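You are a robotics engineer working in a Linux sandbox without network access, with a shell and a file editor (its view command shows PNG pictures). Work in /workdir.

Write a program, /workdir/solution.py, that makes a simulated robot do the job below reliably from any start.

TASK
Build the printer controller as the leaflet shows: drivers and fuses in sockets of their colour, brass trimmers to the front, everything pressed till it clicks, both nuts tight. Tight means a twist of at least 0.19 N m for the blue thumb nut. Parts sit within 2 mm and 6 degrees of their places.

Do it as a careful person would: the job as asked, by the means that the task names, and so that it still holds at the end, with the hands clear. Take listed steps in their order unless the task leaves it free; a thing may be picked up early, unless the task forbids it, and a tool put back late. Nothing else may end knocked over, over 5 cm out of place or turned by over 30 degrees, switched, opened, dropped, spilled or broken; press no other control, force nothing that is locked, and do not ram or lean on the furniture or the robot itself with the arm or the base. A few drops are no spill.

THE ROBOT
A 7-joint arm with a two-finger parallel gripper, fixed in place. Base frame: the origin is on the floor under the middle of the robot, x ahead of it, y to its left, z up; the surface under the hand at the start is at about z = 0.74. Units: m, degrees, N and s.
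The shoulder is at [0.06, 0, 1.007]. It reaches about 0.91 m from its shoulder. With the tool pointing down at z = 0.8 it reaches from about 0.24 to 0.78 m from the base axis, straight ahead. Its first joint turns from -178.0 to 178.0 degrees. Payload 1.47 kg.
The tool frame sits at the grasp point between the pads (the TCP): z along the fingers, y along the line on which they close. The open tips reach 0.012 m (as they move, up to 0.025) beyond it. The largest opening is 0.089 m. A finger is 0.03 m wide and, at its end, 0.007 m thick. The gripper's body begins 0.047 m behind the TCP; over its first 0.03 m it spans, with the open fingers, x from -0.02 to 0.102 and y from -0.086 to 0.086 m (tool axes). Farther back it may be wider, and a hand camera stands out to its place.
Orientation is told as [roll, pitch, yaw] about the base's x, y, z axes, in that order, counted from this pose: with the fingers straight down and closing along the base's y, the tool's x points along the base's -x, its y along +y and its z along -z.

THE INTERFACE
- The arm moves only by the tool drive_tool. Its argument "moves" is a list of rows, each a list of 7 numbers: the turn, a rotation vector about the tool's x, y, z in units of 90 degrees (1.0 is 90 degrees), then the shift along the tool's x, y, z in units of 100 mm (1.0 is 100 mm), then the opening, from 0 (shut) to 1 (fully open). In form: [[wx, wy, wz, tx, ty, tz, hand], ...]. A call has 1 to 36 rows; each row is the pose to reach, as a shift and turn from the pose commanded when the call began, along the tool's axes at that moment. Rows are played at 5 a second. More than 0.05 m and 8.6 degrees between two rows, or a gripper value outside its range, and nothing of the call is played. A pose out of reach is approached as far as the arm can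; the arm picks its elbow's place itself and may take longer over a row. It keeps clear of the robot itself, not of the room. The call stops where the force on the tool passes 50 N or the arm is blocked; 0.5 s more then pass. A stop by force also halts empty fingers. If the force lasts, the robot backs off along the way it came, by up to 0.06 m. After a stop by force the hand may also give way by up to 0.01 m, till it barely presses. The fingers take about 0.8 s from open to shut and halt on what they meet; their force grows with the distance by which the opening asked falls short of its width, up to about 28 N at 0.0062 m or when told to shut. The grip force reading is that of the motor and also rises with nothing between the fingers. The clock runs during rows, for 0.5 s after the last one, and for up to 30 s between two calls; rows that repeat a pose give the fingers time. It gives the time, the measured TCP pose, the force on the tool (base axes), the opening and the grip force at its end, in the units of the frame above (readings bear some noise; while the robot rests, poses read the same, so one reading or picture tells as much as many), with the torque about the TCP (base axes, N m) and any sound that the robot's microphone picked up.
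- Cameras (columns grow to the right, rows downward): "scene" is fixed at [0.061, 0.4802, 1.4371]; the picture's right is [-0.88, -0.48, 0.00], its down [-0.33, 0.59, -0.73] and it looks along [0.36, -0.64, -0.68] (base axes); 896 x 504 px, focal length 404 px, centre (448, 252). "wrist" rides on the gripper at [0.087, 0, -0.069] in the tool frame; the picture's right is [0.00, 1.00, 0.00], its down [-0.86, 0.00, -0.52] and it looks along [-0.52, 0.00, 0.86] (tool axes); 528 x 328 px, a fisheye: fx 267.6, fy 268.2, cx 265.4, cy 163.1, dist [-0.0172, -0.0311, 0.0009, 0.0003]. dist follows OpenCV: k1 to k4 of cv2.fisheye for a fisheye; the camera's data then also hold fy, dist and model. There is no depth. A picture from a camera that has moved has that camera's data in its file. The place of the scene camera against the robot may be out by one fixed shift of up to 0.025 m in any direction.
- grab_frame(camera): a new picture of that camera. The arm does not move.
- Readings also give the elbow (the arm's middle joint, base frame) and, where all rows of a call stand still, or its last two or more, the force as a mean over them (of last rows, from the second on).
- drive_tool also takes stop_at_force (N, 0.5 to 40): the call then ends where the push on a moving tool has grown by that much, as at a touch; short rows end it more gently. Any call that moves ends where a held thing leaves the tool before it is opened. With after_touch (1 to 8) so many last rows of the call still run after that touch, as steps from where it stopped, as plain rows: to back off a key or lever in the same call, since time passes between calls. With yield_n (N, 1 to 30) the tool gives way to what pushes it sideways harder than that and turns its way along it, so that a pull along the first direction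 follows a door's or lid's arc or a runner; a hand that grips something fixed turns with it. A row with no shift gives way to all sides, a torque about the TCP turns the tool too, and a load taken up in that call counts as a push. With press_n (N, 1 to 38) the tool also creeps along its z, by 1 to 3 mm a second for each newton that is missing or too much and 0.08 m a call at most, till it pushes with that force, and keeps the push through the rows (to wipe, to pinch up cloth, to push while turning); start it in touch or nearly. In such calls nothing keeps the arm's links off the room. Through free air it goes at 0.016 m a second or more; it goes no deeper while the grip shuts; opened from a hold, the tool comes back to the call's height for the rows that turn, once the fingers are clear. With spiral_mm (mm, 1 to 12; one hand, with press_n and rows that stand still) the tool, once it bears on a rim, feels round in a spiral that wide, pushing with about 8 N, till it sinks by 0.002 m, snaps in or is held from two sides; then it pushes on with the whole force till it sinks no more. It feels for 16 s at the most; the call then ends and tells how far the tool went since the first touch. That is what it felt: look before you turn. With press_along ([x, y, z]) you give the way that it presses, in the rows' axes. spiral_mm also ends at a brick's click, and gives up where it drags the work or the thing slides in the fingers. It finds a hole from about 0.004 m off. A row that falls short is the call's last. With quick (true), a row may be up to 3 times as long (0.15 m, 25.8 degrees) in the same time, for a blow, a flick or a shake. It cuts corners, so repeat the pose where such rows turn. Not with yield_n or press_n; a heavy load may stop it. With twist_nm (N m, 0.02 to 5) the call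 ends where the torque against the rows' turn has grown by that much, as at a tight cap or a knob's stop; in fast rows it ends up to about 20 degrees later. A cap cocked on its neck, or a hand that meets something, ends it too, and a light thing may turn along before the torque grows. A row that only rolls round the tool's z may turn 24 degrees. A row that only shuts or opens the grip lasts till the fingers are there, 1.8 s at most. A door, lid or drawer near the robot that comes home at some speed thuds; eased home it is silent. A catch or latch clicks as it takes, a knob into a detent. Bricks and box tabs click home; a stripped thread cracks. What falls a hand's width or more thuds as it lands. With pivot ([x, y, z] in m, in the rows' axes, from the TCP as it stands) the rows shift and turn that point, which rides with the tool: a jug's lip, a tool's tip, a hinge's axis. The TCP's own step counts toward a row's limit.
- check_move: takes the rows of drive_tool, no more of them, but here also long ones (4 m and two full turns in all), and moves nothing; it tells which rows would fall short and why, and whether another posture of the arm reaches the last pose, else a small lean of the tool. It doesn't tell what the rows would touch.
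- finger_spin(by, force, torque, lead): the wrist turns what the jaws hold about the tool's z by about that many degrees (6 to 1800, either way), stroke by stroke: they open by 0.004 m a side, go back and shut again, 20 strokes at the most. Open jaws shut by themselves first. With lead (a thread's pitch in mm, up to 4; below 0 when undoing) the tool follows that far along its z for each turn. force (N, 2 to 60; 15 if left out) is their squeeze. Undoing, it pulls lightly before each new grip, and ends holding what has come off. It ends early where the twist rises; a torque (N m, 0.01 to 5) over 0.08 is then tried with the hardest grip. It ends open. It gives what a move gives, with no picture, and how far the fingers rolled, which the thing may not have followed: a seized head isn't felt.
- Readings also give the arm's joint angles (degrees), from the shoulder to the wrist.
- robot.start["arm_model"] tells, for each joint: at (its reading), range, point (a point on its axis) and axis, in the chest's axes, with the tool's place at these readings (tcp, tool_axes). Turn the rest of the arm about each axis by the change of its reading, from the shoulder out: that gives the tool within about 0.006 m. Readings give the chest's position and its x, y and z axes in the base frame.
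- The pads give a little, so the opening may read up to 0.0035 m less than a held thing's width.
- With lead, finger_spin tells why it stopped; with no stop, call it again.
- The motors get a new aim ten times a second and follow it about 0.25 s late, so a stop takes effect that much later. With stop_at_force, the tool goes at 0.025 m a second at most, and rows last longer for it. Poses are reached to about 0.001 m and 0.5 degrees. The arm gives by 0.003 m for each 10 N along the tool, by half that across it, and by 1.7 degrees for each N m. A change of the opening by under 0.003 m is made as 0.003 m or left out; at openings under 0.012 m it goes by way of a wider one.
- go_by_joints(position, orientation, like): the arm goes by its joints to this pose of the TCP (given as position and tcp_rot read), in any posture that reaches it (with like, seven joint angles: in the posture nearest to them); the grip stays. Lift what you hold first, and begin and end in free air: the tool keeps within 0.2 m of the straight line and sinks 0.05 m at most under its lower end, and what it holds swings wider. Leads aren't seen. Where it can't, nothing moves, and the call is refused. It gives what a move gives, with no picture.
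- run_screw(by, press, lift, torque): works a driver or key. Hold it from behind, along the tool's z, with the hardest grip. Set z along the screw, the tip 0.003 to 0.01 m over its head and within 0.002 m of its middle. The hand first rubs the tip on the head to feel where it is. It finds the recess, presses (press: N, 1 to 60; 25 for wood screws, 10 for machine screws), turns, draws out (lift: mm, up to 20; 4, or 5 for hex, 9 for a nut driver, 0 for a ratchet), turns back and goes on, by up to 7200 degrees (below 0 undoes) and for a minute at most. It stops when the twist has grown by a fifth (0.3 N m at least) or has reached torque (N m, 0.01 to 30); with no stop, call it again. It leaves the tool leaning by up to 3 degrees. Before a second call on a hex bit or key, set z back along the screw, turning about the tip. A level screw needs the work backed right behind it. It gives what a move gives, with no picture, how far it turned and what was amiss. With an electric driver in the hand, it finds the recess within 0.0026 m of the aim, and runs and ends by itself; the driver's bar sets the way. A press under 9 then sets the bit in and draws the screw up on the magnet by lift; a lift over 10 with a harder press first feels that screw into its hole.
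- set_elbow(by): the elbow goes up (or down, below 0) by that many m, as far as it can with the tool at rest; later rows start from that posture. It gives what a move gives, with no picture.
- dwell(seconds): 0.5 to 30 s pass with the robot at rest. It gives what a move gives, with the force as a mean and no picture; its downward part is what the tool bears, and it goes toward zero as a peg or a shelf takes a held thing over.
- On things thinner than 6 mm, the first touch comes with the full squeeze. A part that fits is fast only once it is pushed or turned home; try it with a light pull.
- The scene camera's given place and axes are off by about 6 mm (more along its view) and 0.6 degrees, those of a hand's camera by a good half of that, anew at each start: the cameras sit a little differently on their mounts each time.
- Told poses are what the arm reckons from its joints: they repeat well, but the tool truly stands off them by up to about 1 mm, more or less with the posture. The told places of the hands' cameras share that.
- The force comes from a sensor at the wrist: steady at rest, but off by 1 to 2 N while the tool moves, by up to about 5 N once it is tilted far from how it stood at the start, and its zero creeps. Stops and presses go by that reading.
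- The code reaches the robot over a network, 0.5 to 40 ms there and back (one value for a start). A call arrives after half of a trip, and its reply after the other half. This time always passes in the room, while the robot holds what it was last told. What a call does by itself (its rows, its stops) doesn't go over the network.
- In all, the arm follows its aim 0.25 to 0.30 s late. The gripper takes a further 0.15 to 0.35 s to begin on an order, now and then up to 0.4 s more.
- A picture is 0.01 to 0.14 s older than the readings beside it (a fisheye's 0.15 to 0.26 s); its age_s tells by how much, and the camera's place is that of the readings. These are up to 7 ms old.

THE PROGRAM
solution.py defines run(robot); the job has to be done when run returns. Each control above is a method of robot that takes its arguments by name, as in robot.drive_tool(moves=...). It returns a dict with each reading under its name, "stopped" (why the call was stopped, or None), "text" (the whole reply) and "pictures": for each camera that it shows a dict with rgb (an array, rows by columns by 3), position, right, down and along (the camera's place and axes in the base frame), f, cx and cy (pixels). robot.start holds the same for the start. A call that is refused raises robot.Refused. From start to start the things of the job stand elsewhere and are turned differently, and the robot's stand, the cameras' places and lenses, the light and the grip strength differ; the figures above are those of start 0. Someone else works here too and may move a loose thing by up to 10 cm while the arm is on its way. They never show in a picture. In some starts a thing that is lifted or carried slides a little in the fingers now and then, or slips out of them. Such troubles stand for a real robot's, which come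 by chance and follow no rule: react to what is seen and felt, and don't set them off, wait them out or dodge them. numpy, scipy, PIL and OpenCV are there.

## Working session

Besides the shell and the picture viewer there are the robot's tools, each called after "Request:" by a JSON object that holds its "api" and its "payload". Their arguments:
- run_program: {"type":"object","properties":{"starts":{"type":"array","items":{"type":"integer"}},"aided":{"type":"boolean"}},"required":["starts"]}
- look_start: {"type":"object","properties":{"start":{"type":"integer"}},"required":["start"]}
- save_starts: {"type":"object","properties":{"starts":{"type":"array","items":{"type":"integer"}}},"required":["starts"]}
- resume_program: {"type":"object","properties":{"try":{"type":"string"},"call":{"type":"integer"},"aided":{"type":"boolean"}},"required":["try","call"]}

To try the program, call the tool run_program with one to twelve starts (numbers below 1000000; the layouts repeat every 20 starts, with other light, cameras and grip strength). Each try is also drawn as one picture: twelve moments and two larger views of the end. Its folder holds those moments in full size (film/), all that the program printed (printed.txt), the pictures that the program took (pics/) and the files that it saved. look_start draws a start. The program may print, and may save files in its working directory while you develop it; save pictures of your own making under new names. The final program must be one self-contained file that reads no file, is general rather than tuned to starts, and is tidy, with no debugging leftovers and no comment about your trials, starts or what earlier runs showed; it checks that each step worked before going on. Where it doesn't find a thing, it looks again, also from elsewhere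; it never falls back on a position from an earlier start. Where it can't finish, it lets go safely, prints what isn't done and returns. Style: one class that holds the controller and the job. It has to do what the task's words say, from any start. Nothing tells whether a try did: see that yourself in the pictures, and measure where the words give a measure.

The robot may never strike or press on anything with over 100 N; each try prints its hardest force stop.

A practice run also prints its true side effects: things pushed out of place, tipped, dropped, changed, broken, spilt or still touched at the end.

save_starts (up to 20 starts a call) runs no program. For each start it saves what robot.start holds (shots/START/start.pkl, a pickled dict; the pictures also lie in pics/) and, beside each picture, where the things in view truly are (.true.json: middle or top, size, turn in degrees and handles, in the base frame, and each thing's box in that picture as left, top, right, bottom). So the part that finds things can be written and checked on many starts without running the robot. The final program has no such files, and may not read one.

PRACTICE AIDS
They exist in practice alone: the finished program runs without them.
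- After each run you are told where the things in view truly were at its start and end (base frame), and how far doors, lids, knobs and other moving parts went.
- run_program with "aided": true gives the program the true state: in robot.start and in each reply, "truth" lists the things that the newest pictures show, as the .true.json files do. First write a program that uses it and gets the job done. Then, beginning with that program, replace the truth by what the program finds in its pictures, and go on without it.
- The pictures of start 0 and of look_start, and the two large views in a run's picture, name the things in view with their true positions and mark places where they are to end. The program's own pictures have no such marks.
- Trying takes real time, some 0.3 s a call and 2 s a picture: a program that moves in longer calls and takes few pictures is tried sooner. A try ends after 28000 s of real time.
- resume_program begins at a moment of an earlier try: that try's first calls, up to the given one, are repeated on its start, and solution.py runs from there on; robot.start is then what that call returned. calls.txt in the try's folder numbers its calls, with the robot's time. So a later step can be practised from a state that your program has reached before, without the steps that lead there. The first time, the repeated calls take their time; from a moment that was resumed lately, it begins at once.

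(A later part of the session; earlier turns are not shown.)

```bash
cd /workdir && cat src/c_parts.py src/d_arm.py
```

```text
# ---------------------------------------------------------------- the kit (mm; x right, y back, z up from the foot)

SIDES = (-1, 1)
DRIVER_COLOURS = ("red", "green", "purple", "white", "blue")
DRIVER_X = (-68.2, -34.1, 0, 34.1, 68.2)
BACK_ROW, FRONT_ROW = 14.5, -17.8
FUSE_X = {"red": -37.5, "yellow": 37.5}
HEADER_X = (-74.5, 74.5)
STUD_X = (-108.6, 108.6)
SLOT_Y = 22
STAND, HOLDER_PLATE = 12 * MM, 4 * MM
NUT_PITCH, NUT_TWIST = 1.4, 0.25


def base_solids():
    solids = [block("slate", 205.2, 57.2, (0, 4.1))]
    for s in SIDES:
        solids += [block("slate", (s * 102.6, s * 114.8), 57.2, (0, 43)),
                   block("slate", (s * 114.8, s * 136.6), 24, (0, 4)),
                   rod("steel", (s * 127.4, 0), 8.7, (4, 5.8)),
                   rod("steel", (s * 108.6, 0), 4.8, (43, 58)),
                   rod("slate", (s * 92, 18), 4.5, (10, 16))]
    return solids + [rod("slate", (x, s * 18), 9.5, (4.1, 10)) for x in (-92, 0, 92) for s in SIDES]


def socket_solids(paint, x, y, crosswise=False):
    def bar(paint, offset, width, length, z):
        if crosswise:
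            return block(paint, about(x, length), about(y + offset, width), z)
        return block(paint, about(x + offset, width), about(y, length), z)

    return ([bar(paint, 0, 7.6, 22.85, (1.6, 7.3))] + [bar(paint, s * 6.35, 5.1, 22.85, (1.6, 9.9)) for s in SIDES]
            + [bar("dark " + paint, s * 6.35, 2.4, 20.5, mark(9.9)) for s in SIDES])


def board_solids():
    solids = [block("navy", 200, 58, (0, 1.6))] + [rod("black", (s * 91.6, 18), 4.4, mark(1.6)) for s in SIDES]
    for paint, x in zip(DRIVER_COLOURS, DRIVER_X):
        solids += socket_solids(paint, x, BACK_ROW)
    for x in (-51.2, -17.1, 17.1, 51.2):
        solids += [block("black", about(x, 5.6), about(19, 5.6), (1.6, 2.9)), rod("steel", (x, 8.1), 5.2, (1.6, 6))]
    for paint, x in FUSE_X.items():
        solids += [block(paint, about(x, 21.3), about(FRONT_ROW, 7.1), (1.6, 8.7)),
                   block("dark " + paint, about(x, 18.4), about(FRONT_ROW, 2.8), mark(8.7))]
    for x in HEADER_X:
        solids += frame("pine", (x, FRONT_ROW), (22.5, 11.4), 1.3, (1.6, 9.6))
    return solids + socket_solids("black", 0, FRONT_ROW, crosswise=True)


def cover_solids():
    solids = [block("white", 230, 58.2, (0, 3.9)), rod("teal", (0, 0), 31.8, mark(3.9))]
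    solids += frame("white", (0, 0), (47.2, 47.2), 2.4, (3.9, 7.5))
    for s in SIDES:
        solids.append(rod("steel", (s * 108.5, 0), 7.2, mark(3.9)))
        solids += [block("black", about(s * (39 + 8 * i), 1.8), 36.2, mark(3.9)) for i in range(6)]
    return solids


def module_solids(paint):
    solids = [block(paint, 15.2, 20.3, (8.6, 10.1))]
    for s in SIDES:
        solids.append(block("black", about(s * 6.35, 2.5), 20.3, (6, 8.6)))
        for y in (np.arange(8) - 3.5) * 2.54:
            solids += [block("brass", about(s * 6.35, 0.7), about(y, 0.7), (0, 6)),
                       block("brass", about(s * 6.35, 1.2), about(y, 1.2), mark(10.1))]
    return solids


def driver_solids(paint):
    return module_solids(paint) + [block("black", 9, about(2, 9), (10.1, 11.1)),
                                   rod("brass", (0, -7.8), 4.3, (10.1, 11.7))]


def radio_solids():
    return module_solids("black") + [block("steel", 9.8, 13.7, (10.1, 12.8))]


def sink_solids():
    return ([block("metal", 13, 13, (0, 2.4)), block("dark metal", 13, 13, mark(2.4))]
            + [block("metal", about(i * 2.975, 1.1), 13, (2.42, 11.6)) for i in range(-2, 3)])


def fuse_solids(paint):
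    return ([block(paint, 18.8, 5, (7, 19))] + [block("steel", about(s * 4.6, 5.2), 0.8, (0, 7)) for s in SIDES]
            + [block("dark " + paint, about(s * 1.3, 1.8), 3, mark(19)) for s in SIDES])


def terminal_solids():
    solids = [block("green", 21, 11, (8, 21)), block("green", 18, 7, (0, 8))]
    for x in (np.arange(4) - 1.5) * 5.05:
        solids += [rod("steel", (15, x), 3.1, span, axis=1) for span in ((-5.52, -5.5), mark(5.5))]
        solids.append(block("black", about(x, 3), 3.8, mark(21)))
    return solids


def fan_solids():
    corners = [(18, -20), (20, -18), (20, 18), (18, 20), (-18, 20), (-20, 18), (-20, -18), (-18, -20)]
    solids = [prism("black", corners, 0, 10)]
    for hub, face, top in (("blue", 10, 10.03), ("black", -0.02, -0.05)):
        solids += [rod("dark black", (0, 0), 36, mark(face)), rod(hub, (0, 0), 16.4, mark(top))]
        solids += [rod("slate", (x * 15.6, y * 15.6), 4.4, mark(face)) for x in SIDES for y in SIDES]
    return solids


def nut_solids():
    return [rod("blue", (0, 0), 24.5, (0, 12)), rod("brass", (0, 0), 9.4, mark(12)),
            rod("black", (0, 0), 6.3, mark(12.03))]


def holder_solids():
    solids = [block("ivory", 31.2, 71.8, (0, 4))]
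    for s in SIDES:
        solids += [block("ivory", 22, about(s * SLOT_Y, 7.5), (4, 12)),
                   block("dark ivory", 17, about(s * SLOT_Y, 3), mark(12))]
    return solids


class Part(Record):
    __eq__, __hash__ = object.__eq__, object.__hash__


def kind(name, solids, period, tips, entry, rests=(Z,), falls=(-Z, X, Y), shank=12.5, stand=0):
    """A kind of part. It looks the same after a turn by period. rests are the axes that may point up as it lies
    ready, falls those that may after a mishap. The fingertips reach down to the height tips on it, or to shank
    when it is taken lying. It meets its place at entry over its seat. Upright, it waits at the height stand."""
    model = build(solids)
    low, high = model.points.min(0), model.points.max(0)

    def lying(ups):
        return [(shift(0, 0, stand * MM), period) if up is Z else (resting(model, up), period if up[2] == -1 else 360)
                for up in ups]

    return Part(name=name, model=model, paint=solids[0].paint, size=high - low, middle=(low + high) / 2,
                radius=np.linalg.norm(high - low) / 2, period=period, rests=lying(rests), falls=lying(falls),
                tips=tips * MM, entry=entry * MM, shank=shank * MM, stand=stand * MM, large=high[0] - low[0] > 0.1)


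BASE = build(base_solids())
HOLDER = kind("fuse holder", holder_solids(), 180, 0, 0)
BOARD = kind("board", board_solids(), 360, 2.2, 5, stand=12)
COVER = kind("cover", cover_solids(), 180, -4, 15, stand=12)
DRIVERS = [kind(paint + " driver", driver_solids(paint), 360, 5.6, 6, falls=(-Z, X, -X, Y, -Y)) for paint in DRIVER_COLOURS]
SINK = kind("heat sink", sink_solids(), 180, 3, 2)
FUSES = [kind(paint + " fuse", fuse_solids(paint), 180, 10, 5, (Z, Y), (Y + 0.4 * Z, Y - 0.4 * Z, -Z, X), stand=5)
         for paint in FUSE_X]
RADIO = kind("radio module", radio_solids(), 180, 5.6, 6)
TERMINAL = kind("terminal block", terminal_solids(), 180, 11, 7, (Z, Y), (-Z, X), shank=16.3)
FAN = kind("fan", fan_solids(), 90, 5, 4)
NUT = kind("thumb nut", nut_solids(), 30, 3, 7)
SMALL_PARTS = [*DRIVERS, SINK, *FUSES, RADIO, TERMINAL, FAN, NUT]


def leaflet():
    """The steps in their order: a part and its seat on the base."""
    def on_board(x, y, z):
        return shift(x * MM, y * MM, (11 + z) * MM)

    return [(BOARD, on_board(0, 0, 0)),
            *((driver, on_board(x, BACK_ROW, 4.2)) for driver, x in zip(DRIVERS, DRIVER_X)),
            *((SINK, on_board(x, BACK_ROW + 2, 15.4)) for x in DRIVER_X),
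            *((fuse, on_board(x, FRONT_ROW, 4.2)) for fuse, x in zip(FUSES, FUSE_X.values())),
            (RADIO, on_board(0, FRONT_ROW, 4.2) @ turn(Z, 90)),
            *((TERMINAL, on_board(x, FRONT_ROW, 2.6)) for x in HEADER_X),
            (COVER, shift(0, 0, 43.8 * MM)),
            (FAN, shift(0, 0, 48 * MM)),
            *((NUT, shift(x * MM, 0, 48 * MM)) for x in STUD_X)]


# ---------------------------------------------------------------- the hand

SHOULDER, SHOULDER_HEIGHT = np.array([0.06, 0, 0]), 1.007
FULL_GAP = 89 * MM
TRAVEL = 0.15


def hand_pose(at, side, tilt=0):
    """The fingers pointing down at a place, the camera toward the heading side, then swung up by tilt."""
    return shift(at) @ turn(Z, side) @ DOWN @ turn(Y, tilt)


def tip_reach(gap):
    """How far the fingertips stand out beyond the TCP."""
    return np.interp(gap / MM, (0, 13, 22, 40, 58, 67, 89), (24.8, 25.3, 25.3, 24.2, 21.7, 19.5, 12.6)) * MM


def opening_for(gap):
    return float(np.interp(gap / MM, (0, 12.9, 22.1, 36, 70.9, 88.8), (0, 0.15, 0.25, 0.4, 0.8, 1)))


def hand_boxes(gap):
    """Boxes (low and high corner, tool frame) round the fingers, their linkage, the body, camera and wrist."""
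    g, tip = gap / 2 / MM, tip_reach(gap) / MM
    finger = [((-15, g, tip - 19), (15, g + 7.5, tip)), ((-15, g, tip - 45), (15, g + 12.5, tip - 17)),
              ((-17, g, tip - 58), (17, g + 20, tip - 42)), ((-19, g, -55), (19, g + 38, tip - 52))]
    boxes = [np.sort(np.array(box) * (1, s, 1), axis=0) for box in finger for s in SIDES]
    return np.array(boxes + [((-26, -62, -77), (26, 62, -44)), ((-52, -55, -150), (52, 55, -77)),
                             ((20, -26, -100), (108, 26, -44)), ((-48, -48, -340), (48, 48, -150))]) * MM


@functools.lru_cache
def hand_points(gap):
    """Points that fill the hand's boxes, and the volume (cubic mm) that each stands for."""
    points, volumes = [], []
    for low, high in hand_boxes(gap):
        counts = np.clip(np.round((high - low) / (3 * MM)), 2, 8).astype(int)
        points += itertools.product(*map(np.linspace, low, high, counts))
        volumes += [np.prod((high - low) / MM / counts)] * np.prod(counts)
    return np.array(points), np.array(volumes)


@functools.lru_cache
def fingers_closing(width, play):
    """Points of the hand as it closes on something from so many mm wider."""
    return np.concatenate([hand_points(gap)[0] for gap in (width - 2 * MM, width + play * MM)])


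def corners_of(low, high):
    return np.array(list(itertools.product(*zip(low, high))))


def bearing(point):
    return heading(point - SHOULDER)


def to_stance(T, roll_near=0):
    """A pose as bearing, reach, height, roll of the wrist and lean: blending these keeps off the wrist's stop."""
    at, across = T[:3, 3], np.cross(-Z, T[:3, 2])
    lean = across / (np.linalg.norm(across) + 1e-12) * np.degrees(np.arctan2(np.linalg.norm(across), -T[2, 2]))
    roll = heading((turn(-lean, 1) @ T)[:3, 0]) - bearing(at)
    lean = apply(turn(Z, -bearing(at)), lean)
    return np.r_[bearing(at), np.hypot(*(at - SHOULDER)[:2]), at[2], roll_near + wrap(roll - roll_near), lean[:2]]


def from_stance(stance):
    angle, reach, height, roll, *lean = stance
    return shift(SHOULDER) @ turn(Z, angle) @ shift(reach, 0, height) @ turn((*lean, 0), 1) @ hand_pose((0, 0, 0), roll)


def roll_of(T):
    return abs(to_stance(T)[3])


def overstretch(T):
    """How far the wrist would be beyond the arm's comfortable reach."""
    x, y, z = apply(inv(T), SHOULDER + SHOULDER_HEIGHT * Z)
    return max(np.hypot(np.hypot(x, y) - 0.076, z + 0.247) - 0.63, 0)


def way_round(start, end, base):
    """Points by way of which a load is carried past the assembly rather than over it."""
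    corners = [[apply(base, (x, y, 0)) for y in (-0.065, 0.065)] for x in (-0.16, 0.16)]
    ways = [[]] + [way for pair in corners for way in (pair, pair[::-1], pair[:1], pair[1:])]

    def cost(way):
        points = apply(inv(base), [start, *way, end])[:, :2]
        over = np.all(np.abs(np.linspace(points[:-1], points[1:], 40)) < (0.13, 0.045), axis=2).mean(0)
        return np.linalg.norm(np.diff(points, axis=0), axis=1) @ (1 + 12 * over)

    return min(ways, key=cost)


def blend_stances(start, end, via):
    """Stances from one to another that pass over the points via."""
    points = np.array([from_stance(start)[:3, 3], *via, from_stance(end)[:3, 3]])
    run = np.r_[0, np.cumsum(np.linalg.norm(np.diff(points[:, :2], axis=0), axis=1) + 1e-6)]
    count = 2 + int(min(max(run[-1] / 0.04, np.max(np.abs(end - start) / (6, 0.04, 0.04, 20, 20, 20))), 28))
    shares = np.union1d(np.linspace(0, 1, count), run / run[-1])
    stances = start + np.outer(shares, end - start)
    for column, values in enumerate(np.array([to_stance(shift(point) @ DOWN)[:2] for point in points]).T):
        stances[:, column] = np.interp(shares, run / run[-1], values)
    return stances


def subdivide(poses, metres, degrees):
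    """The poses after the first, with enough between them that no step is longer than given."""
    steps = []
    for A, B in zip(poses, poses[1:]):
        length, angle = apart(A, B)
        n = int(max(length / metres, angle / degrees)) + 1
        steps += [nudge(A, twist_between(A, B) * k / n) for k in range(1, n + 1)]
    return steps


class Trouble(Exception):
    """A step that did not work out."""


def hidden_by_hand(view, margin):
    """The pixels that show the fingers or the lens's dark corners."""
    mask = np.uint8(np.linalg.norm(pixel_grid(view.size) - view.centre, axis=2) > view.focal[0] * 0.97)
    for box in hand_boxes(view.gap)[:8]:
        outline = cv2.convexHull(np.round(project(view, apply(view.tool, corners_of(*box)))).astype(np.int32))
        cv2.fillConvexPoly(mask, outline, 1)
    return grow(mask, margin)


# ---------------------------------------------------------------- ways to take hold

SLANT = 60


def upright(T):
    return T[2, 2] > 0.85


def footing(part, T):
    """The level frame under the middle of a part, along its most level edges, and the part's size in it."""
    F = turn(Z, heading(T[:3, np.argmin(np.abs(T[2, :3]))]))
    points = apply(inv(F) @ T, part.model.points)
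    low, high = points.min(0), points.max(0)
    return F @ shift(*(low + high)[:2] / 2, low[2]), high - low


def laid_flat(part, T, supports):
    """T made exact, if it is nearly a pose in which the part rests flat at one of these heights; else None."""
    up = T[:3, :3] @ np.round(T[2, :3])
    flat = nudge(T @ shift(part.middle), np.r_[0, 0, 0, np.cross(up, Z)]) @ shift(-part.middle)
    sink = min(footing(part, flat)[0][2, 3] - np.array(supports), key=abs)
    return shift(0, 0, -sink) @ flat if np.abs(T[2, :3]).max() > 0.994 and abs(sink) < 6 * MM else None


def bite(flank, tip):
    """The share of a flank, given by its corners in the tool's frame, that a pad bears on."""
    x, _, z = np.linspace(*np.linspace(flank[:2], flank[2:], 6).transpose(1, 0, 2), 6).T
    return np.clip(np.minimum(tip - z, 15 * MM - np.abs(x)) / (1.5 * MM), 0, 1).mean()


def grip_frames(part, T, any_way):
    """Frames in the part's middle with y along a way to close on it, and how far (degrees) that is off its edges."""
    up = np.argmax(np.abs(T[2, :3]))
    F = T @ pose(part.middle, np.roll(np.eye(3), -up - 1, axis=1) * np.sign([T[2, up], 1, T[2, up]]))
    if not any_way:
        return [(F @ turn(Z, side), 0) for side in range(0, 360, min(90, part.period))]
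    frames = [F] if F[2, 2] > 0.999 else [F, level(F, F[2, 3])]
    return [(S @ turn(Z, side), abs((side + 45) % 90 - 45)) for S in frames for side in range(0, 360, 15)]


def same_grip(a, b):
    """Whether the fingertips come down on the same places."""
    tips = [apply(grip.tool, (0, 0, 25 * MM)) for grip in (a, b)]
    return np.linalg.norm(np.subtract(*tips)) < 5 * MM and abs(a.tool[:3, 1] @ b.tool[:3, 1]) > 0.98 and abs(a.gap - b.gap) < MM


def top_grips(part, T, floor, any_way):
    """Grips from above, raised where floor (the height of what is under points) is in the hand's way.
    Only the plain ones, centred and straight, leave room to fit the part."""
    for F, skew in grip_frames(part, T, any_way):
        points = apply(inv(F) @ T, part.model.points)
        foot = points[:, 2].min()
        if part is BOARD:
            points = points[points[:, 2] > foot + part.tips]
        left, right = points[:, 1].min(), points[:, 1].max()
        width, tip = right - left, tip_reach(right - left)
        flanks = [np.clip(points[np.abs(points[:, 1] - y) < MM], -15 * MM, 15 * MM) for y in (left, right)]
        stagger = max(flank[:, 0].min() for flank in flanks) - min(flank[:, 0].max() for flank in flanks)
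        flanks = [apply(F, corners_of(flank.min(0), flank.max(0))[[0, 1, 4, 5]]) for flank in flanks]
        leans = (0,) if part.large else (0, -12, 12, -24, 24, 36, 48)
        for offset, lean, play in itertools.product((0, -4, 4, -8, 8, -12, 12), leans, (10, 5) * int(width < 70 * MM)):
            tool = F @ hand_pose((offset * MM, (left + right) / 2, foot + part.tips * upright(T)), 0, lean) @ shift(0, 0, -tip)
            hand = apply(tool, fingers_closing(round(width, 3), play))
            raised = max(np.max(floor(hand) - hand[:, 2]) + 0.8 * MM, 0)
            tool = shift(0, 0, raised) @ tool
            share = min(bite(apply(inv(tool), flank), tip) for flank in flanks)
            cost = max(200 / (share + 0.01) ** 2 - 500, 0) + 10 * skew + 50 * max(stagger, 0) / MM
            yield Record(tool=tool, width=width, gap=width + play * MM, slanted=False, share=share, skew=skew, stagger=stagger, square=not any_way,
                         plain=part.large or not any_way and lean == 0 and raised < 2 * MM and abs(offset) < 5,
                         cost=cost + 8 * abs(offset) + 6 * abs(lean) + 15 * (10 - play))


def slanted_grips(part, T):
    """Grips on a lying part from which a quarter turn of the hand brings its top up, or nearer to that."""
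    F, size = footing(part, T)
    for side in range(0, 360, 90):
        ahead = F @ turn(Z, side)
        length, width = size[:2] if side % 180 == 0 else size[1::-1]
        if ahead[:3, 0] @ T[:3, 2] < -0.9 or T[2, 2] < -0.9:
            corner = (length / 2 - min(part.shank, length + 1.5 * MM), 0, 0.6 * MM)
            tool = ahead @ hand_pose(corner, 0, SLANT) @ shift(15 * MM, 0, -tip_reach(width))
            yield Record(tool=tool, width=width, gap=width + 10 * MM, slanted=True, plain=False, square=True,
                         cost=100 * (length - min(size[:2])) / MM * (T[2, 2] < -0.9))


def shoves(part, T, floor):
    """Ways to push a part along with the shut fingertips, as low as floor lets them pass."""
    points, middle = apply(T, part.model.points), apply(T, part.middle)
    foot, top = points[:, 2].min(), points[:, 2].max()
    for angle, (side, lead, offset), length in itertools.product(
            range(0, 360, 15), ((90, 7, 0), (90, 7, -10), (90, 7, 10), (0, 15, 0)), (0.025, 0.045)):
        ahead, across = turn(Z, angle)[:3, :2].T
        behind = np.max((middle - points) @ ahead) + (lead + 2) * MM
        start = np.r_[middle[:2], foot + tip_reach(0)] - behind * ahead + offset * MM * across
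        way = np.outer(np.linspace(0, length, 12), ahead)[:, None]
        hand = apply(hand_pose(start, angle + side), hand_points(0)[0]) + way
        raised = max(np.max(floor(hand) - hand[..., 2]), 0) + MM
        blocked = np.mean(floor(points + way) > np.maximum(points[:, 2], foot + 2 * MM))
        if top - foot - raised > 2.5 * MM:
            for flip in (0, 180):
                yield Record(tool=hand_pose(start + raised * Z, angle + side + flip), by=length * ahead,
                             cost=2e4 * blocked + 500 * raised / (top - foot) + 15 * abs(offset) + 10 * lead)


def sits_in(part, T, seat):
    """Whether a part at T has entered its seat."""
    points = apply(T, part.model.points)
    return any(np.all(np.abs(points - apply(seat @ turn(Z, yaw), part.model.points)) < np.array([1.6, 1.6, 3]) * MM)
               for yaw in range(0, 360, part.period))
```

```bash
cd /workdir && cat src/z_dev.py x3.py; cat nt lg; cat ed.py
```

```text
import pickle, time, sys, traceback
np.set_printoptions(precision=1, suppress=True, linewidth=200)
SHOTS = []
_look = ControllerBuilder.look
def _logged_look(self):
    v = _look(self)
    v.joints = self.joints
    f = sys._getframe(1); names = []
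    while f and len(names) < 5:
        if f.f_code.co_name[0] != '<': names.append(f.f_code.co_name)
        f = f.f_back
    v.name = '<'.join(names); v.number = len(SHOTS); v.step = len(self.fitted)
    v.truth = getattr(self.robot, 'truth', None)
    if self.held:
        v.hold, v.part = self.held.pose, self.held.part.name
        c = apply(self.tool @ self.held.pose, self.held.part.middle)
        near = [t for t in v.truth or [] if isinstance(t, dict) and 'centre' in t and v.part.split()[0] in t['name'] and v.part.split()[-1] in t['name']]
        if near:
            t = min(near, key=lambda t: np.linalg.norm(c - t['centre'])); ax = turn(Z, heading(self.tool[:3, 1]) - 90)[:3, :3]
            log('truth in hand', ax.T @ (t['centre'] - c) / MM, 'tilt', t.get('tilt'), 'yaw', round(wrap(t['yaw'] - heading((self.tool @ self.held.pose)[:3, 0]))))
    SHOTS.append(packed(v))
    return v
ControllerBuilder.look = _logged_look
def packed(v):
    d = dict(vars(v)); d['rgb'] = np.uint8(np.round(v.rgb * 255)); d.pop('hidden'); d.pop('bare', 0); d.pop('pale', 0); return d
def unpacked(d):
    v = Record(**d); v.rgb = v.rgb.astype(np.float32) / 255; v.hidden = hidden_by_hand(v, 2); return v
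_stray = ControllerBuilder.find_stray
def _logged_stray(self, part):
    r = _stray(self, part)
    near = sorted(truly(self, part), key=lambda t: np.linalg.norm(t[0] - self.base[:3, 3] / MM))
    log('  truth stray', [(apply(inv(self.base), np.array(t[0]) * MM) / MM, round(wrap(t[1] - heading(self.base[:3, 0]))), t[2]) for t in near if abs(apply(inv(self.base), np.array(t[0]) * MM)[1]) < 0.08], 'found', r is not None and apply(inv(self.base) @ r, part.middle) / MM)
    return r
ControllerBuilder.find_stray = _logged_stray
def truly(b, part):
    return [(np.round(np.array(t['centre']) * 1000).tolist(), t['yaw'], t['tilt']) for t in getattr(b.robot, 'truth', None) or [] if part.name.split()[0] in t['name'] and part.name.split()[-1] in t['name']]
_inspect = ControllerBuilder.inspect
def _logged_inspect(self, part, T):
    r = _inspect(self, part, T)
    c = apply(T if r is None else r, part.middle) / MM; near = sorted(truly(self, part), key=lambda t: np.linalg.norm(t[0] - c))[:1]
    if near and (r is None or not upright(r) or np.linalg.norm(near[0][0] - c) > 2.5): log('  truth', 'NOT FOUND' * (r is None), near[0][0] - c, *near[0][1:])
    return r
ControllerBuilder.inspect = _logged_inspect
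def show(T):
    return np.round(np.r_[T[:3, 3] * 1000, Rotation.from_matrix(T[:3, :3]).as_euler('xyz', degrees=True)], 1).tolist()

LOG = open('log.txt', 'w')
_KEEP = ('stops so far', 'mean force','clock','position','tcp_rot','ft_force','torque','finger_gap','grasp_force','joint angles','elbow','chest position','chest axes',"joints allow a turn about the tool's z of")
def log(*a):
    print('#', *[str(x).replace('np.float64', '').replace('array', '') for x in a], file=LOG, flush=True)
LIMIT = [3500]
class Spy:
    def __init__(self, robot, n=0):
        self.r, self.start, self.n, self.Refused, self.spent = robot, robot.start, n, robot.Refused, 0
    def __getattr__(self, name):
        def call(**kw):
            self.n += 1
            if self.n > LIMIT[0]: raise KeyboardInterrupt('call limit')
            f = sys._getframe(1); who = []
            while f and len(who) < 4:
                if f.f_code.co_name not in ('play', 'move', '<genexpr>', '<listcomp>', '<lambda>', 'run', '_logged_look'): who.append(f.f_code.co_name)
                f = f.f_back
            t = time.time(); o = getattr(self.r, name)(**kw); self.spent += time.time() - t
            if 'truth' in o: self.truth = o['truth']
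            o['text'] = o['text'].split('truth:')[0]
            extra = [l.replace('the force on the tool changed by as much as was asked; the commanded pose now lies on the', 'TOUCH').split(" row's line")[0][:420] for l in o['text'].split('\n') if l.split(':')[0] not in _KEEP]
            opts = {k: v for k, v in kw.items() if k not in ('moves', 'press_along')}
            def out(*a): print(self.n, *a, file=LOG, flush=True)
            if name == 'check_move':
                if 'every row' not in o['text']: out('check', '<'.join(who[1:3]), o['text'][18:130])
            elif name == 'grab_frame': out('picture', len(SHOTS), '<'.join(who[1:]))
            elif name != 'dwell' or extra:
                out('<'.join(who[:2]), name if name != 'drive_tool' else len(kw['moves']), *opts.values(), *np.round(np.array(o['position']) * 1000, 1), o['tcp_rot'], 'F', o['ft_force'], 'g', round(o['finger_gap'] * 1000, 1), 'q7', int(o['joint angles'][6]), *extra)
            return o
        return call
ALL = {p.name: p for p in [BOARD, COVER, *SMALL_PARTS]}
def checkpoint(b, tag):
    b.rest()
    d = {k: v for k, v in vars(b).items() if k not in ('robot', 'views', 'fitted', 'held', 'portraits')}
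    if b.portraits is not getattr(checkpoint, 'lastp', None):
        checkpoint.lastp, checkpoint.pfile = b.portraits, f'portraits_{tag}.pkl'
        pickle.dump([packed(v) for v in b.portraits], open(checkpoint.pfile, 'wb'))
    d['portrait_file'], d['masks'] = checkpoint.pfile, [np.packbits(v.hidden) for v in b.portraits]
    d['bad_guesses'] = [(p.name, T) for p, T in b.bad_guesses]
    d['spots'] = [Record(**{**vars(s), 'matches': {p.name: m for p, m in s.matches.items()}}) for s in b.spots]
    d['fitted'] = [p.name for p in b.fitted]; d['n'] = b.robot.n
    d['held'] = b.held and {**vars(b.held), 'part': b.held.part.name}
    if b.views is not getattr(checkpoint, 'last', None):
        checkpoint.last, checkpoint.file = b.views, f'survey_{tag}.pkl'
        pickle.dump([packed(v) for v in b.views], open(checkpoint.file, 'wb'))
    d['survey_file'] = checkpoint.file
    for k in ('loose', 'fixed', 'holder'): d[k] = cv2.imencode('.png', np.uint16(d[k] * 1e5))[1]
    pickle.dump(d, open(f'state_{tag}.pkl', 'wb'))
    log(f'==== checkpoint {tag} call {b.robot.n} real {time.time() - T0:.0f} sim {b.robot.spent:.0f}')
def restore(robot, folder, tag):
    d = pickle.load(open(f'{folder}/state_{tag}.pkl', 'rb'))
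    b = ControllerBuilder.__new__(ControllerBuilder)
    b.robot = robot and Spy(robot, d['n'])
    b.views = [unpacked(v) for v in pickle.load(open(f'{folder}/{d.pop("survey_file")}', 'rb'))]
    b.portraits = [unpacked(v) for v in pickle.load(open(f'{folder}/{d.pop("portrait_file")}', 'rb'))] if 'masks' in d else []
    for v, m in zip(b.portraits, d.pop('masks', [])): v.hidden = np.unpackbits(m).reshape(v.hidden.shape) > 0
    b.bad_grips = []; vars(b).update(d); b.fitted = [ALL[n] for n in b.fitted]
    b.bad_guesses = [(ALL[n], T) for n, T in d.get('bad_guesses', [])]
    b.usual = table_tone(b.views, b.base)
    for s in b.spots: s.matches = {ALL[n]: m for n, m in s.matches.items()}; s.search = getattr(s, 'search', 8 * MM)
    if b.held: b.held = Record(**{**b.held, 'part': ALL[b.held['part']]})
    for k in ('loose', 'fixed', 'holder'): setattr(b, k, cv2.imdecode(d[k], -1).astype(np.float32) / 1e5 if k in d else 0 * b.loose)
    for k, v in dict(lost=False, bumped=False, places=[], doubted=None, untouched=b.loose > 0, bench=b.loose != 0.05).items(): vars(b).setdefault(k, v)
    b.bad_grips = []
    return b
T0 = time.time()
def dev_run(robot, resume=None, until=99, body=None, only=None, limit=3500):
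    LIMIT[0] = limit
    import warnings; warnings.simplefilter('ignore')
    try:
        if resume: b = restore(robot, '/workdir/runs/' + resume[0], resume[1])
        else:
            b = ControllerBuilder(Spy(robot)); b.prepare()
            log('base', show(b.base), 'mount', twist_between(b.told_mount, b.mount)[:3] / MM, len(b.spots), 'spots')
        if body: return body(b)
        for i, (part, seat) in list(enumerate(leaflet()))[len(b.fitted):until]:
            if only and i not in only: continue
            checkpoint(b, i)
            if not b.fit_part(part, b.base @ seat): log('FAILED', part.name); print('FAILED', part.name); return
            b.note_fitted(part, b.base @ seat)
        checkpoint(b, len(b.fitted))
    except BaseException:
        print(traceback.format_exc()[-400:] if not isinstance(sys.exc_info()[1], Trouble) else sys.exc_info()[1]); log('END', traceback.format_exc())
    finally:
        pickle.dump(SHOTS, open('views.pkl', 'wb'))
RNG = np.random.default_rng(int(time.time()))
DROP = Record(armed=0, where='table')
_play = ControllerBuilder.play
def _dropping_play(self, poses, **options):
    caller = [f.name for f in traceback.extract_stack()[-5:]]
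    if DROP.armed and self.held and 'offer' in caller and not options:
        xy = np.abs([apply(inv(self.base), T[:3, 3])[:2] for T in poses])
        over = (xy[:, 0] < 0.125) & (xy[:, 1] < (0.05 if DROP.where == 'table' else 0.035))
        ok = np.flatnonzero(~over if DROP.where == 'table' else over)
        if self.held.part.large: ok = np.arange(len(poses))
        if len(ok):
            DROP.armed -= 1
            k = int(RNG.choice(ok)); k = max(k - 1, 0)
            poses = (list(poses) + [poses[-1]] * 3)[:k + 3]
            rows = self.rows(poses)
            for r in rows[k:]: r[6] = opening_for(min(self.held.width + 9 * MM, 0.088))
            self.note(self.robot.drive_tool(moves=rows)); self.aim = self.tool
            at = apply(poses[min(k + 1, len(poses) - 1)] @ self.held.pose, self.held.part.middle)
            log('INJECTED drop', self.held.part.name, 'at', apply(inv(self.base), at) / MM)
            return _play(self, [self.aim] * 4)
    return _play(self, poses, **options)
ControllerBuilder.play = _dropping_play
def drop_run(robot, steps, where='table', only=None, resume=None, limit=3500):
    DROP.where = where
    def body(b):
        for i, (part, seat) in enumerate(leaflet()):
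            if only and i not in only: continue
            checkpoint(b, i)
            DROP.armed = list(steps).count(i)
            if b.fit_part(part, b.base @ seat): b.note_fitted(part, b.base @ seat)
            else:
                log('FAILED', part.name); print('FAILED', part.name)
                return
        checkpoint(b, 20)
    dev_run(robot, body=body, limit=limit, resume=resume)
#!/bin/bash
# nt run start [from-checkpoint] : compact notes
grep "^#" runs/$1_start$2/log.txt | grep -v "^# mend" | awk -v c="$3" 'c==""||$0~"checkpoint "c" "{on=1} on' | sed 's/^# //; s/[(),]//g; s/  */ /g; s/\[ /[/g' | awk '/^comb/{sub(/^comb \[[^ ]* /,"[");printf "%s",$0; next} {print}' | cut -c1-${4:-330}
#!/bin/bash
# lg run start from to : raw log between call numbers
awk -v a=$3 -v b=$4 '/^[0-9]/{n=$1} n>=a&&n<=b' runs/$1_start$2/log.txt | grep -v " picture " | cut -c1-${5:-230}
def sub(f,*pairs):
    f='/workdir/src/'+f; s=open(f).read()
    for a,b in zip(pairs[::2],pairs[1::2]):
        assert a in s,a
        s=s.replace(a,b)
    open(f,'w').write(s)
def between(f,a,b,new):
    f='/workdir/src/'+f; s=open(f).read(); i=s.index(a); j=s.index(b,i) if b else len(s)
    open(f,'w').write(s[:i]+new+s[j:])
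```

```bash
cd /workdir && ./nt 036 118 10 200 | awk '/checkpoint 11 /{exit} {print}' | head -90
```

```text
==== checkpoint 10 call 835 real 1124 sim 393
ranked heat sink 0.76 [520.1 -132.3]
inspect heat sink [501.4 -108.8 745.4 -0.7 -81.2 -3.1] 0.26 0.19 False
 truth NOT FOUND [-30.1 73.3 27.2] -90.0 0
ranked heat sink 0.76 [462.0 192.3]
inspect heat sink [455.4 200.0 749.1 1.0 -81.6 87.0] 0.23 0.29 True
 truth NOT FOUND [28. -149.3 27.3] 90.0 0
ranked heat sink 0.74 [390.5 -266.8]
inspect heat sink [388.9 -266.7 741.9 0.0 0.5 41.4] 0.23 0.28 True
 truth NOT FOUND [99.5 207.8 27.2] -90.0 0
ranked heat sink 0.96 [462.1 168.8]
inspect heat sink [463.4 164.0 751.7 179.0 0.3 0.1] 0.13 0.19 True
 truth NOT FOUND [27.9 -125.8 27.2] 90.0 0
ranked heat sink 0.9 [397.3 -282.4]
inspect heat sink [390.3 -267.0 751.3 161.4 8.3 135.6] 0.39 0.62 True
 truth NOT FOUND [92.7 223.4 27.2] -90.0 0
ranked heat sink 0.79 [418.8 165.7]
inspect heat sink [413.3 179.9 746.1 80.0 -86.6 102.4] 0.13 0.29 True
 truth NOT FOUND [71.2 -122.7 27.2] 90.0 0
ranked heat sink 0.76 [462.1 168.8]
inspect heat sink [456.8 199.2 750.4 -167.2 -86.3 -103.6] 0.22 0.24 True
 truth NOT FOUND [27.9 -125.8 27.2] 90.0 0
ranked heat sink 0.88 [471.4 108.0]
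inspect heat sink [461.2 108.7 741.8 1.0 0.1 101.0] 0.16 0.19 True
 truth NOT FOUND [18.6 -59.2 26.5] 90.0 0
ranked heat sink 0.85 [486.4 -123.6]
inspect heat sink [502.7 -119.1 745.6 86.9 5.1 88.4] 0.24 0.17 True
 truth NOT FOUND [3.6 64.6 27.2] -90.0 0
ranked heat sink 0.81 [496.4 -22.8]
inspect heat sink [494.2 -5.9 750.6 179.2 3.4 1.4] 0.13 0.17 True
 truth NOT FOUND [-0.6 -2.2 26.5] 90.0 0
ranked heat sink 0.78 [491.0 6.7]
inspect heat sink [466.5 20.5 749.7 114.1 -86.1 -22.3] 0.12 0.14 False
 truth NOT FOUND [-1. -3.5 26.5] 90.0 0
ranked heat sink 0.78 [445.0 -332.1]
inspect heat sink [443.9 -317.0 749.9 95.7 5.0 -117.0] 0.12 0.31 True
 truth NOT FOUND [50.8 273.1 26.5] -90.0 0
ranked heat sink 0.77 [475.7 -158.9]
inspect heat sink [500.4 -132.2 748.3 -65.3 -84.6 76.1] 0.17 0.19 True
 truth NOT FOUND [17.2 94.9 26.5] -90.0 0
ranked heat sink 0.76 [660.3 -151.8]
inspect heat sink [661.7 -150.1 739.2 -0.1 2.5 165.2] 0.63 0.65 True
grip heat sink [14.8 -0.0 28.9 180.0 -48.0 180.0] cost 5880 5480 w 13.0 gap 18.0 share 0.33 skew 0 -13 
in the way? heat sink 0.76 [126.5 187.6 0.0 0.0 0.0 90.1]
inspect heat sink [659.9 -150.1 740.2 0.2 0.5 -14.0] 0.7 0.67 True
grip heat sink [-14.8 0.0 28.9 180.0 -48.0 0.0] cost 5088 5088 w 13.0 gap 18.0 share 0.33 skew 0 -13 
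hover [659.7 -150.1 740.0 -0.0 -0.0 -14.4] 0.93 'off' [-0.4 0.1]
short -0.2
put down [396.7 -178.8 740.0 -0.0 -0.0 -30.0] cost -1029 touch 0.2
in the way? heat sink 0.84 [126.3 186.8 0.0 0.0 0.0 90.1]
inspect heat sink [696.7 -178.5 745.8 104.7 1.7 -91.2] 0.25 0.21 True
 truth NOT FOUND [-169.5 92.6 27.2] -90.0 0
in the way? heat sink 0.91 [126.5 187.6 0.0 0.0 0.0 90.1]
inspect heat sink [694.1 -180.5 747.5 91.7 2.2 -89.8] 0.19 0.32 True
 truth NOT FOUND [-170.3 92.8 27.2] -90.0 0
in the way? heat sink 0.84 [126.3 186.8 0.0 0.0 0.0 90.1]
inspect heat sink [694.2 -180.6 747.0 85.8 0.7 -90.6] 0.19 0.37 True
 truth NOT FOUND [-169.5 92.6 27.2] -90.0 0
grip heat sink [14.8 -0.0 28.9 180.0 -48.0 180.0] cost 5791 5391 w 13.0 gap 18.0 share 0.33 skew 0 -13 
hover [662.4 -149.7 740.0 -0.0 0.0 165.9] 0.07 'off' [1.2 0.4]
TROUBLE heat sink it is no longer where it was
ranked heat sink 1.35 [396.7 -178.8]
inspect heat sink [396.9 -179.2 740.2 -0.7 -0.2 149.2] 0.77 0.69 True
grip heat sink [0.0 0.0 28.3 180.0 0.0 90.0] cost 0 0 w 13.0 gap 23.0 share 0.67 skew 0 -13 direct
hover [396.5 -179.6 740.1 -0.0 0.0 148.4] 0.69 'off' [-0.3 -0.3]
short 0.7
truth in hand [-0. 0. 0.] tilt 0 yaw -1
in hand 0.58 0.68 [-0.9 0. -0.1] [0. 0.7 -0.1] gap 0.0
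in hand 0.64 0.69 [0. 0. -1.5] [-0. 2.8 -0.1] gap 0.0
touched [0.1 0.2 1.2] seat yaw in tool 90
offered [0.2 1.1 1. ]
pressed [-0. 0.7 -0.3] True
```

```bash
cd /workdir && ./nt 036 104 10 200 | awk '/checkpoint 11 /{exit} {print}' | head -70; for s in 102 104 107 110 111 113 114 116 117 118; do echo -n "$s: "; grep "checkpoint" runs/036_start$s/log.txt | awk '{printf "%d ", $6-p; p=$6}'; echo; done
```

```text
==== checkpoint 10 call 706 real 897 sim 322
ranked heat sink 0.73 [198.8 558.1]
inspect heat sink [206.2 575.5 748.4 -28.4 -82.8 -18.5] 0.2 0.23 True
 truth NOT FOUND [117.2 -40.1 27.2] 135.0 0
ranked heat sink 0.72 [186.7 608.8]
inspect heat sink [212.5 582.8 743.7 -10.5 -83.9 -33.9] 0.12 0.36 True
 truth NOT FOUND [126.4 -85.7 26.5] 135.0 0
ranked heat sink 0.71 [425.2 321.7]
inspect heat sink [424.4 320.0 739.8 0.7 -0.6 45.1] 0.81 0.86 True
grip heat sink [0.0 -0.0 28.3 180.0 0.0 0.0] cost 0 0 w 13.0 gap 23.0 share 0.67 skew 0 -13 direct
hover [424.6 319.4 740.0 0.0 -0.0 44.6] 0.83 'off' [0.2 -0.5]
short -0.3
TROUBLE heat sink it slipped out of the fingers
stray heat sink [158. 50. 7.] 0.42
inspect heat sink [504.0 376.6 752.5 179.1 -1.3 39.0] 0.61 0.76 True
 truth [1. -0.6 0.1] -51.0 90
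 truth stray [[0.5 16.9 33. ] 0 0 [-33.4 16.9 33. ] 0 0 [34.4 16.9 33. ] 0 0 [-67.4 16.8 33. ] -180 0 [166.7 50.2 6. ] -6 90] found [165.5 49.8 5.9]
grip heat sink [-0.0 -0.0 -14.3 0.0 0.0 90.0] cost 400 0 w 13.0 gap 23.0 share 0.83 skew 0 -13 
hover [503.9 376.9 751.7 -180.0 -0.0 39.0] 0.31 'off' [-0.1 0.3]
TROUBLE heat sink it is no longer where it was
stray heat sink [158. 50. 7.] 0.43
inspect heat sink [503.9 376.5 752.5 178.5 -0.9 39.3] 0.61 0.78 True
 truth [1.1 -0.7 0.1] -51.0 90
 truth stray [[0.5 16.9 33. ] 0 0 [-33.4 16.9 33. ] 0 0 [34.4 16.9 33. ] 0 0 [-67.4 16.8 33. ] -180 0 [166.7 50.2 6. ] -6 90] found [165.4 49.9 5.9]
grip heat sink [-0.0 0.0 -14.3 0.0 0.0 90.0] cost 400 0 w 13.0 gap 23.0 share 0.83 skew 0 -13 
hover [503.3 377.0 751.7 180.0 0.0 42.4] 0.33 'off' [-0.6 0.3]
short -0.0
put down [370.0 202.4 751.6 180.0 0.0 30.0] cost -802 touch 0.0
inspect heat sink [368.7 203.3 752.3 -178.9 -3.8 28.8] 0.63 0.86 True
 truth [0.6 -0.2 0.1] -53.0 90
grip heat sink [0.0 -20.4 -14.6 -0.0 60.0 90.0] cost 0 0 w 13.0 gap 23.0 share 0 skew 0 0 slanted 
hover [368.7 203.2 751.7 -180.0 -0.0 29.6] 0.76 'off' [0.2 0. ]
slant touch -0.8485214088126947
short 0.2
put down [248.3 344.1 746.6 -90.0 -0.5 45.0] cost 1636 touch 1.5
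inspect heat sink [250.3 350.7 746.1 90.1 -0.2 -44.6] 0.81 0.84 True
 truth [-0.3 -0.6 -0.3] -45.0 90
grip heat sink [-0.0 19.8 5.8 90.0 0.0 -0.0] cost 2000 0 w 11.6 gap 21.6 share 0.83 skew 0 -13 
hover [249.8 350.6 746.3 90.0 -0.0 -44.7] 0.84 'off' [-0.6 -0.1]
short 0.1
put down [320.6 247.6 746.5 90.0 -0.0 105.0] cost -660 touch -0.1
inspect heat sink [320.2 247.6 746.4 90.1 -0.8 104.8] 0.82 0.79 True
 truth [0.2 -0. -0.5] 105.0 90
grip heat sink [0.0 19.7 26.9 180.0 30.0 90.0] cost 0 0 w 13.0 gap 23.0 share 0 skew 0 0 slanted 
hover [320.4 247.9 746.5 90.0 -0.0 105.1] 0.87 'off' [0.2 0.4]
slant touch -0.5934708905062624
short -0.5
put down [347.4 230.8 740.0 0.0 0.2 -45.0] cost -379 touch 2.3
inspect heat sink [348.7 232.3 740.0 0.0 0.3 134.8] 0.8 0.78 True
grip heat sink [-0.0 0.0 28.3 180.0 0.0 0.0] cost 0 0 w 13.0 gap 23.0 share 0.67 skew 0 -13 direct
hover [348.9 232.3 740.0 -0.0 -0.0 134.7] 0.87 'off' [0.3 -0. ]
short 0.0
TROUBLE heat sink it slipped out of the fingers
stray heat sink [156. -8. 7.] 0.26
inspect heat sink [459.7 337.0 739.9 -0.1 0.0 130.5] 0.84 0.83 True
 truth stray [[0.5 16.9 33. ] 0 0 [-33.4 16.9 33. ] 0 0 [34.4 16.9 33. ] 0 0 [-67.4 16.8 33. ] -180 0 [162.4 -9.2 6. ] -4 0] found [162.2 -9.4 5.7]
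grip heat sink [0.0 0.0 28.3 180.0 0.0 0.0] cost 0 0 w 13.0 gap 23.0 share 0.67 skew 0 -13 direct
hover [459.9 337.1 739.9 -0.0 -0.0 130.6] 0.9 'off' [0.2 0.1]
short 0.2
truth in hand [-0.1 0.1 0.9] tilt 0 yaw 180
in hand 0.68 3.23 [0.3 0.1 0.1] [0. -0.5 -0.1] gap 0.0
in hand 0.7 3.32 [0.1 0.2 0.2] [0. -0.2 -0.1] gap 0.0
touched [0.1 -0.6 1. ] seat yaw in tool 0
offered [0.1 -0.9 0.8]
pressed [0.1 -0.3 -0.3] True
102: 195 62 47 42 41 43 78 48 61 38 132 85 79 41 223 104 107 65 39 72 40 
104: 134 68 42 97 51 51 62 82 38 41 40 461 117 58 286 174 
107: 124 60 40 41 51 39 61 59 34 57 38 64 218 190 36 118 206 64 36 40 39 
110: 197 65 49 61 38 34 63 82 36 61 36 207 68 63 76 77 103 65 33 38 70 
111: 138 63 38 45 38 35 71 92 38 120 63 191 83 82 45 110 163 66 42 72 38 
113: 137 60 55 53 83 55 80 86 34 40 227 70 83 251 77 109 105 64 72 42 40 
114: 134 65 42 43 52 42 67 188 80 40 41 111 41 79 45 115 106 67 38 38 38 
116: 134 70 53 53 36 49 72 59 81 80 42 65 43 44 39 98 115 64 38 67 42 
117: 128 66 43 53 36 39 219 83 76 62 42 205 49 78 44 108 110 64 179 35 42 
118: 138 66 42 44 176 38 73 101 64 35 58 570 42 44 44 98 124 70 39 40 52 
```

```bash
cd /workdir && for s in 102 104 106 107 109 110 111 113 114 116 117 118; do ./nt 036 $s "" 200 | awk -v s=$s '/checkpoint/{c=$3} (c==13||c==14||c==15) && /^(touched|offered|pushed13|spiralled|pressed|pushed|TROUBLE)/{if(c!=l){printf "\n%s/%s ",s,c; l=c}; sub(/seat yaw in tool/,"y"); printf "%s | ", $0}'; done
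```

```text
102/13 touched [-0.4 0.3 6. ] y 0 | offered [-0.5 0.3 4.7] | pushed13 [-0.4 0.1 3.7] | spiralled [-8.6 -4.3 1.1] | pressed [-8.4 -4.4 0.9] False | TROUBLE radio module nothing was felt at its place | touched [-0.4 -0.1 7.3] y 0 | offered [-0.2 0.7 4.5] | pushed13 [-0.4 0.3 3.6] | spiralled [-1.2 -0.7 1.3] | pressed [-1.4 -1.1 -0.3] True | 
102/14 touched [0.1 -0.2 7. ] y 90 | offered [0.1 -0.1 6.9] | pushed13 [0.5 -0.7 0.2] | pressed [0.5 -0.7 0.2] True | 
102/15 touched [-0.1 -0.2 0.4] y 90 | offered [-0.1 -0.1 0.1] | pressed [-0.4 -0.3 -0.7] True | 
104/13 TROUBLE radio module it is no longer where it was | touched [0. 0.7 5.7] y 0 | offered [0.2 0.3 5. ] | pushed13 [0.2 0.1 3.7] | spiralled [-1.4 -0.6 -0.2] | pressed [-1.4 -0.6 -0.2] True | 
104/14 TROUBLE terminal block it slipped out of the fingers | touched [-0.1 0. 0.8] y 0 | offered [0.1 -0.1 0.7] | pressed [-0.1 -0.1 -0.5] True | 
106/13 touched [-0.2 0.2 5.9] y 0 | offered [-0.2 0.6 4.7] | pushed13 [-0.2 0.6 2.6] | pressed [-0.1 0.7 0.6] True | 
106/14 touched [-0.1 -0.4 1.3] y 0 | offered [-0.2 -0.5 1.1] | pressed [-0.2 -0.2 -0.1] True | 
106/15 TROUBLE terminal block it was not found | TROUBLE terminal block it was not found | 
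107/13 touched [0.1 0.1 5.9] y -90 | offered [0.1 -0.2 4.8] | pushed13 [0.1 -0.2 2.8] | pressed [-0. -0.4 0. ] True | 
107/14 touched [-0.2 -0.4 1.5] y 0 | offered [-0.2 -0.6 1.3] | pressed [-0.3 -0.1 0.3] True | 
107/15 touched [-0.2 -0.5 1.4] y 0 | offered [-0.2 -0.2 1.2] | pressed [-0.6 -0.4 -0.1] True | 
110/13 touched [-0.8 -0.2 7.2] y 0 | offered [-0.8 0.7 5.1] | pushed13 [-0.8 0.7 4.9] | spiralled [-4.1 -1.3 0.6] | pressed [-3.3 -0.7 -0.8] True | 
110/14 touched [-0.1 -0.8 7.4] y 0 | offered [-0.1 -0.8 7.3] | pushed13 [-0.2 -0.7 7.2] | spiralled [-0.8 1.2 1.1] | pressed [-0.7 0.8 -0.1] True | 
110/15 touched [-0.3 -0.3 1.6] y 0 | offered [-0.1 -0.5 1.4] | pressed [0.1 -0.3 0.3] True | 
111/13 touched [-0.1 -0.2 5.7] y 180 | offered [-0.4 0. 4.7] | pushed13 [-0.4 0. 2.8] | pressed [-0.5 -0.2 -0.5] True | 
111/14 touched [-0. -0.1 7.1] y 0 | offered [-0.4 0.1 3. ] | pressed [-0.6 0. -0.2] True | 
111/15 TROUBLE terminal block it slipped out of the fingers | touched [-0. 0.2 1.2] y 0 | offered [-0.1 0.5 0.9] | pressed [-0.3 0.2 -0. ] True | 
113/13 touched [-0. -0.2 5.8] y 90 | offered [0.1 0.1 4.8] | pushed13 [0.1 0.1 2.7] | pressed [-0. 0. 0.4] True | 
113/14 touched [0.1 -0. 1.2] y 0 | offered [0.1 -0.1 0.9] | pressed [0.3 0.1 -0.1] True | 
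113/15 touched [-0.1 -0. 1.8] y 0 | offered [0.1 0.3 1.5] | pressed [-0. -0. 0.2] True | 
114/13 touched [0.3 0.2 5.8] y -90 | offered [0.2 0.3 4.8] | pushed13 [0.1 0.2 2.5] | pressed [0.3 0.3 -0.8] True | 
114/14 touched [-0.3 -0.5 6.6] y 0 | offered [-0.3 -0.5 6.3] | pushed13 [-0.4 -0.5 6.3] | spiralled [-0.5 1.4 0.7] | pressed [-0.8 1. -0.6] True | 
114/15 touched [-0.1 0.4 1. ] y 90 | offered [-0.2 0.5 0.8] | pressed [-0.7 0.1 -0.1] True | 
116/13 touched [0.2 -0.8 5.7] y 0 | offered [0.2 -0.9 4.9] | pushed13 [0.5 -0.5 3. ] | pressed [0.2 -0.4 0.3] True | 
116/14 touched [0.1 -0.4 1.4] y 90 | offered [-0. -0.2 1.2] | pressed [0.4 0.1 -1.4] True | 
116/15 touched [-0.2 0.4 1.1] y 0 | offered [-0.1 0.6 0.9] | pressed [-0.4 0.3 -0.1] True | 
117/13 touched [0. 0. 5.9] y 0 | offered [0. 0.2 5. ] | pushed13 [-0.2 0.1 3.1] | pressed [0. 0.5 -0.9] True | 
117/14 touched [-0. -0.4 7. ] y 0 | offered [-0.1 -0.5 6.9] | pushed13 [-0.2 -0.6 6.7] | spiralled [-0.3 1.6 1.4] | pressed [-0.4 1.4 -0.2] True | 
117/15 touched [-0.7 -0.1 1.3] y 0 | offered [-0.7 0.1 1.1] | pressed [-1.2 0.3 0. ] True | 
118/13 touched [-0.5 -0.3 6.6] y 0 | offered [-0.4 -0.1 5. ] | pushed13 [-0.5 -0.3 2.6] | pressed [-0.3 -0.2 0.2] True | 
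118/14 touched [-0.6 0.5 6.4] y 0 | offered [-0.3 -0.2 1.1] | pressed [-0.6 0. -0. ] True | 
118/15 touched [-0.4 0.1 1.3] y 0 | offered [-0.3 0.5 1.1] | pressed [-0.4 0.1 0.2] True | 
```

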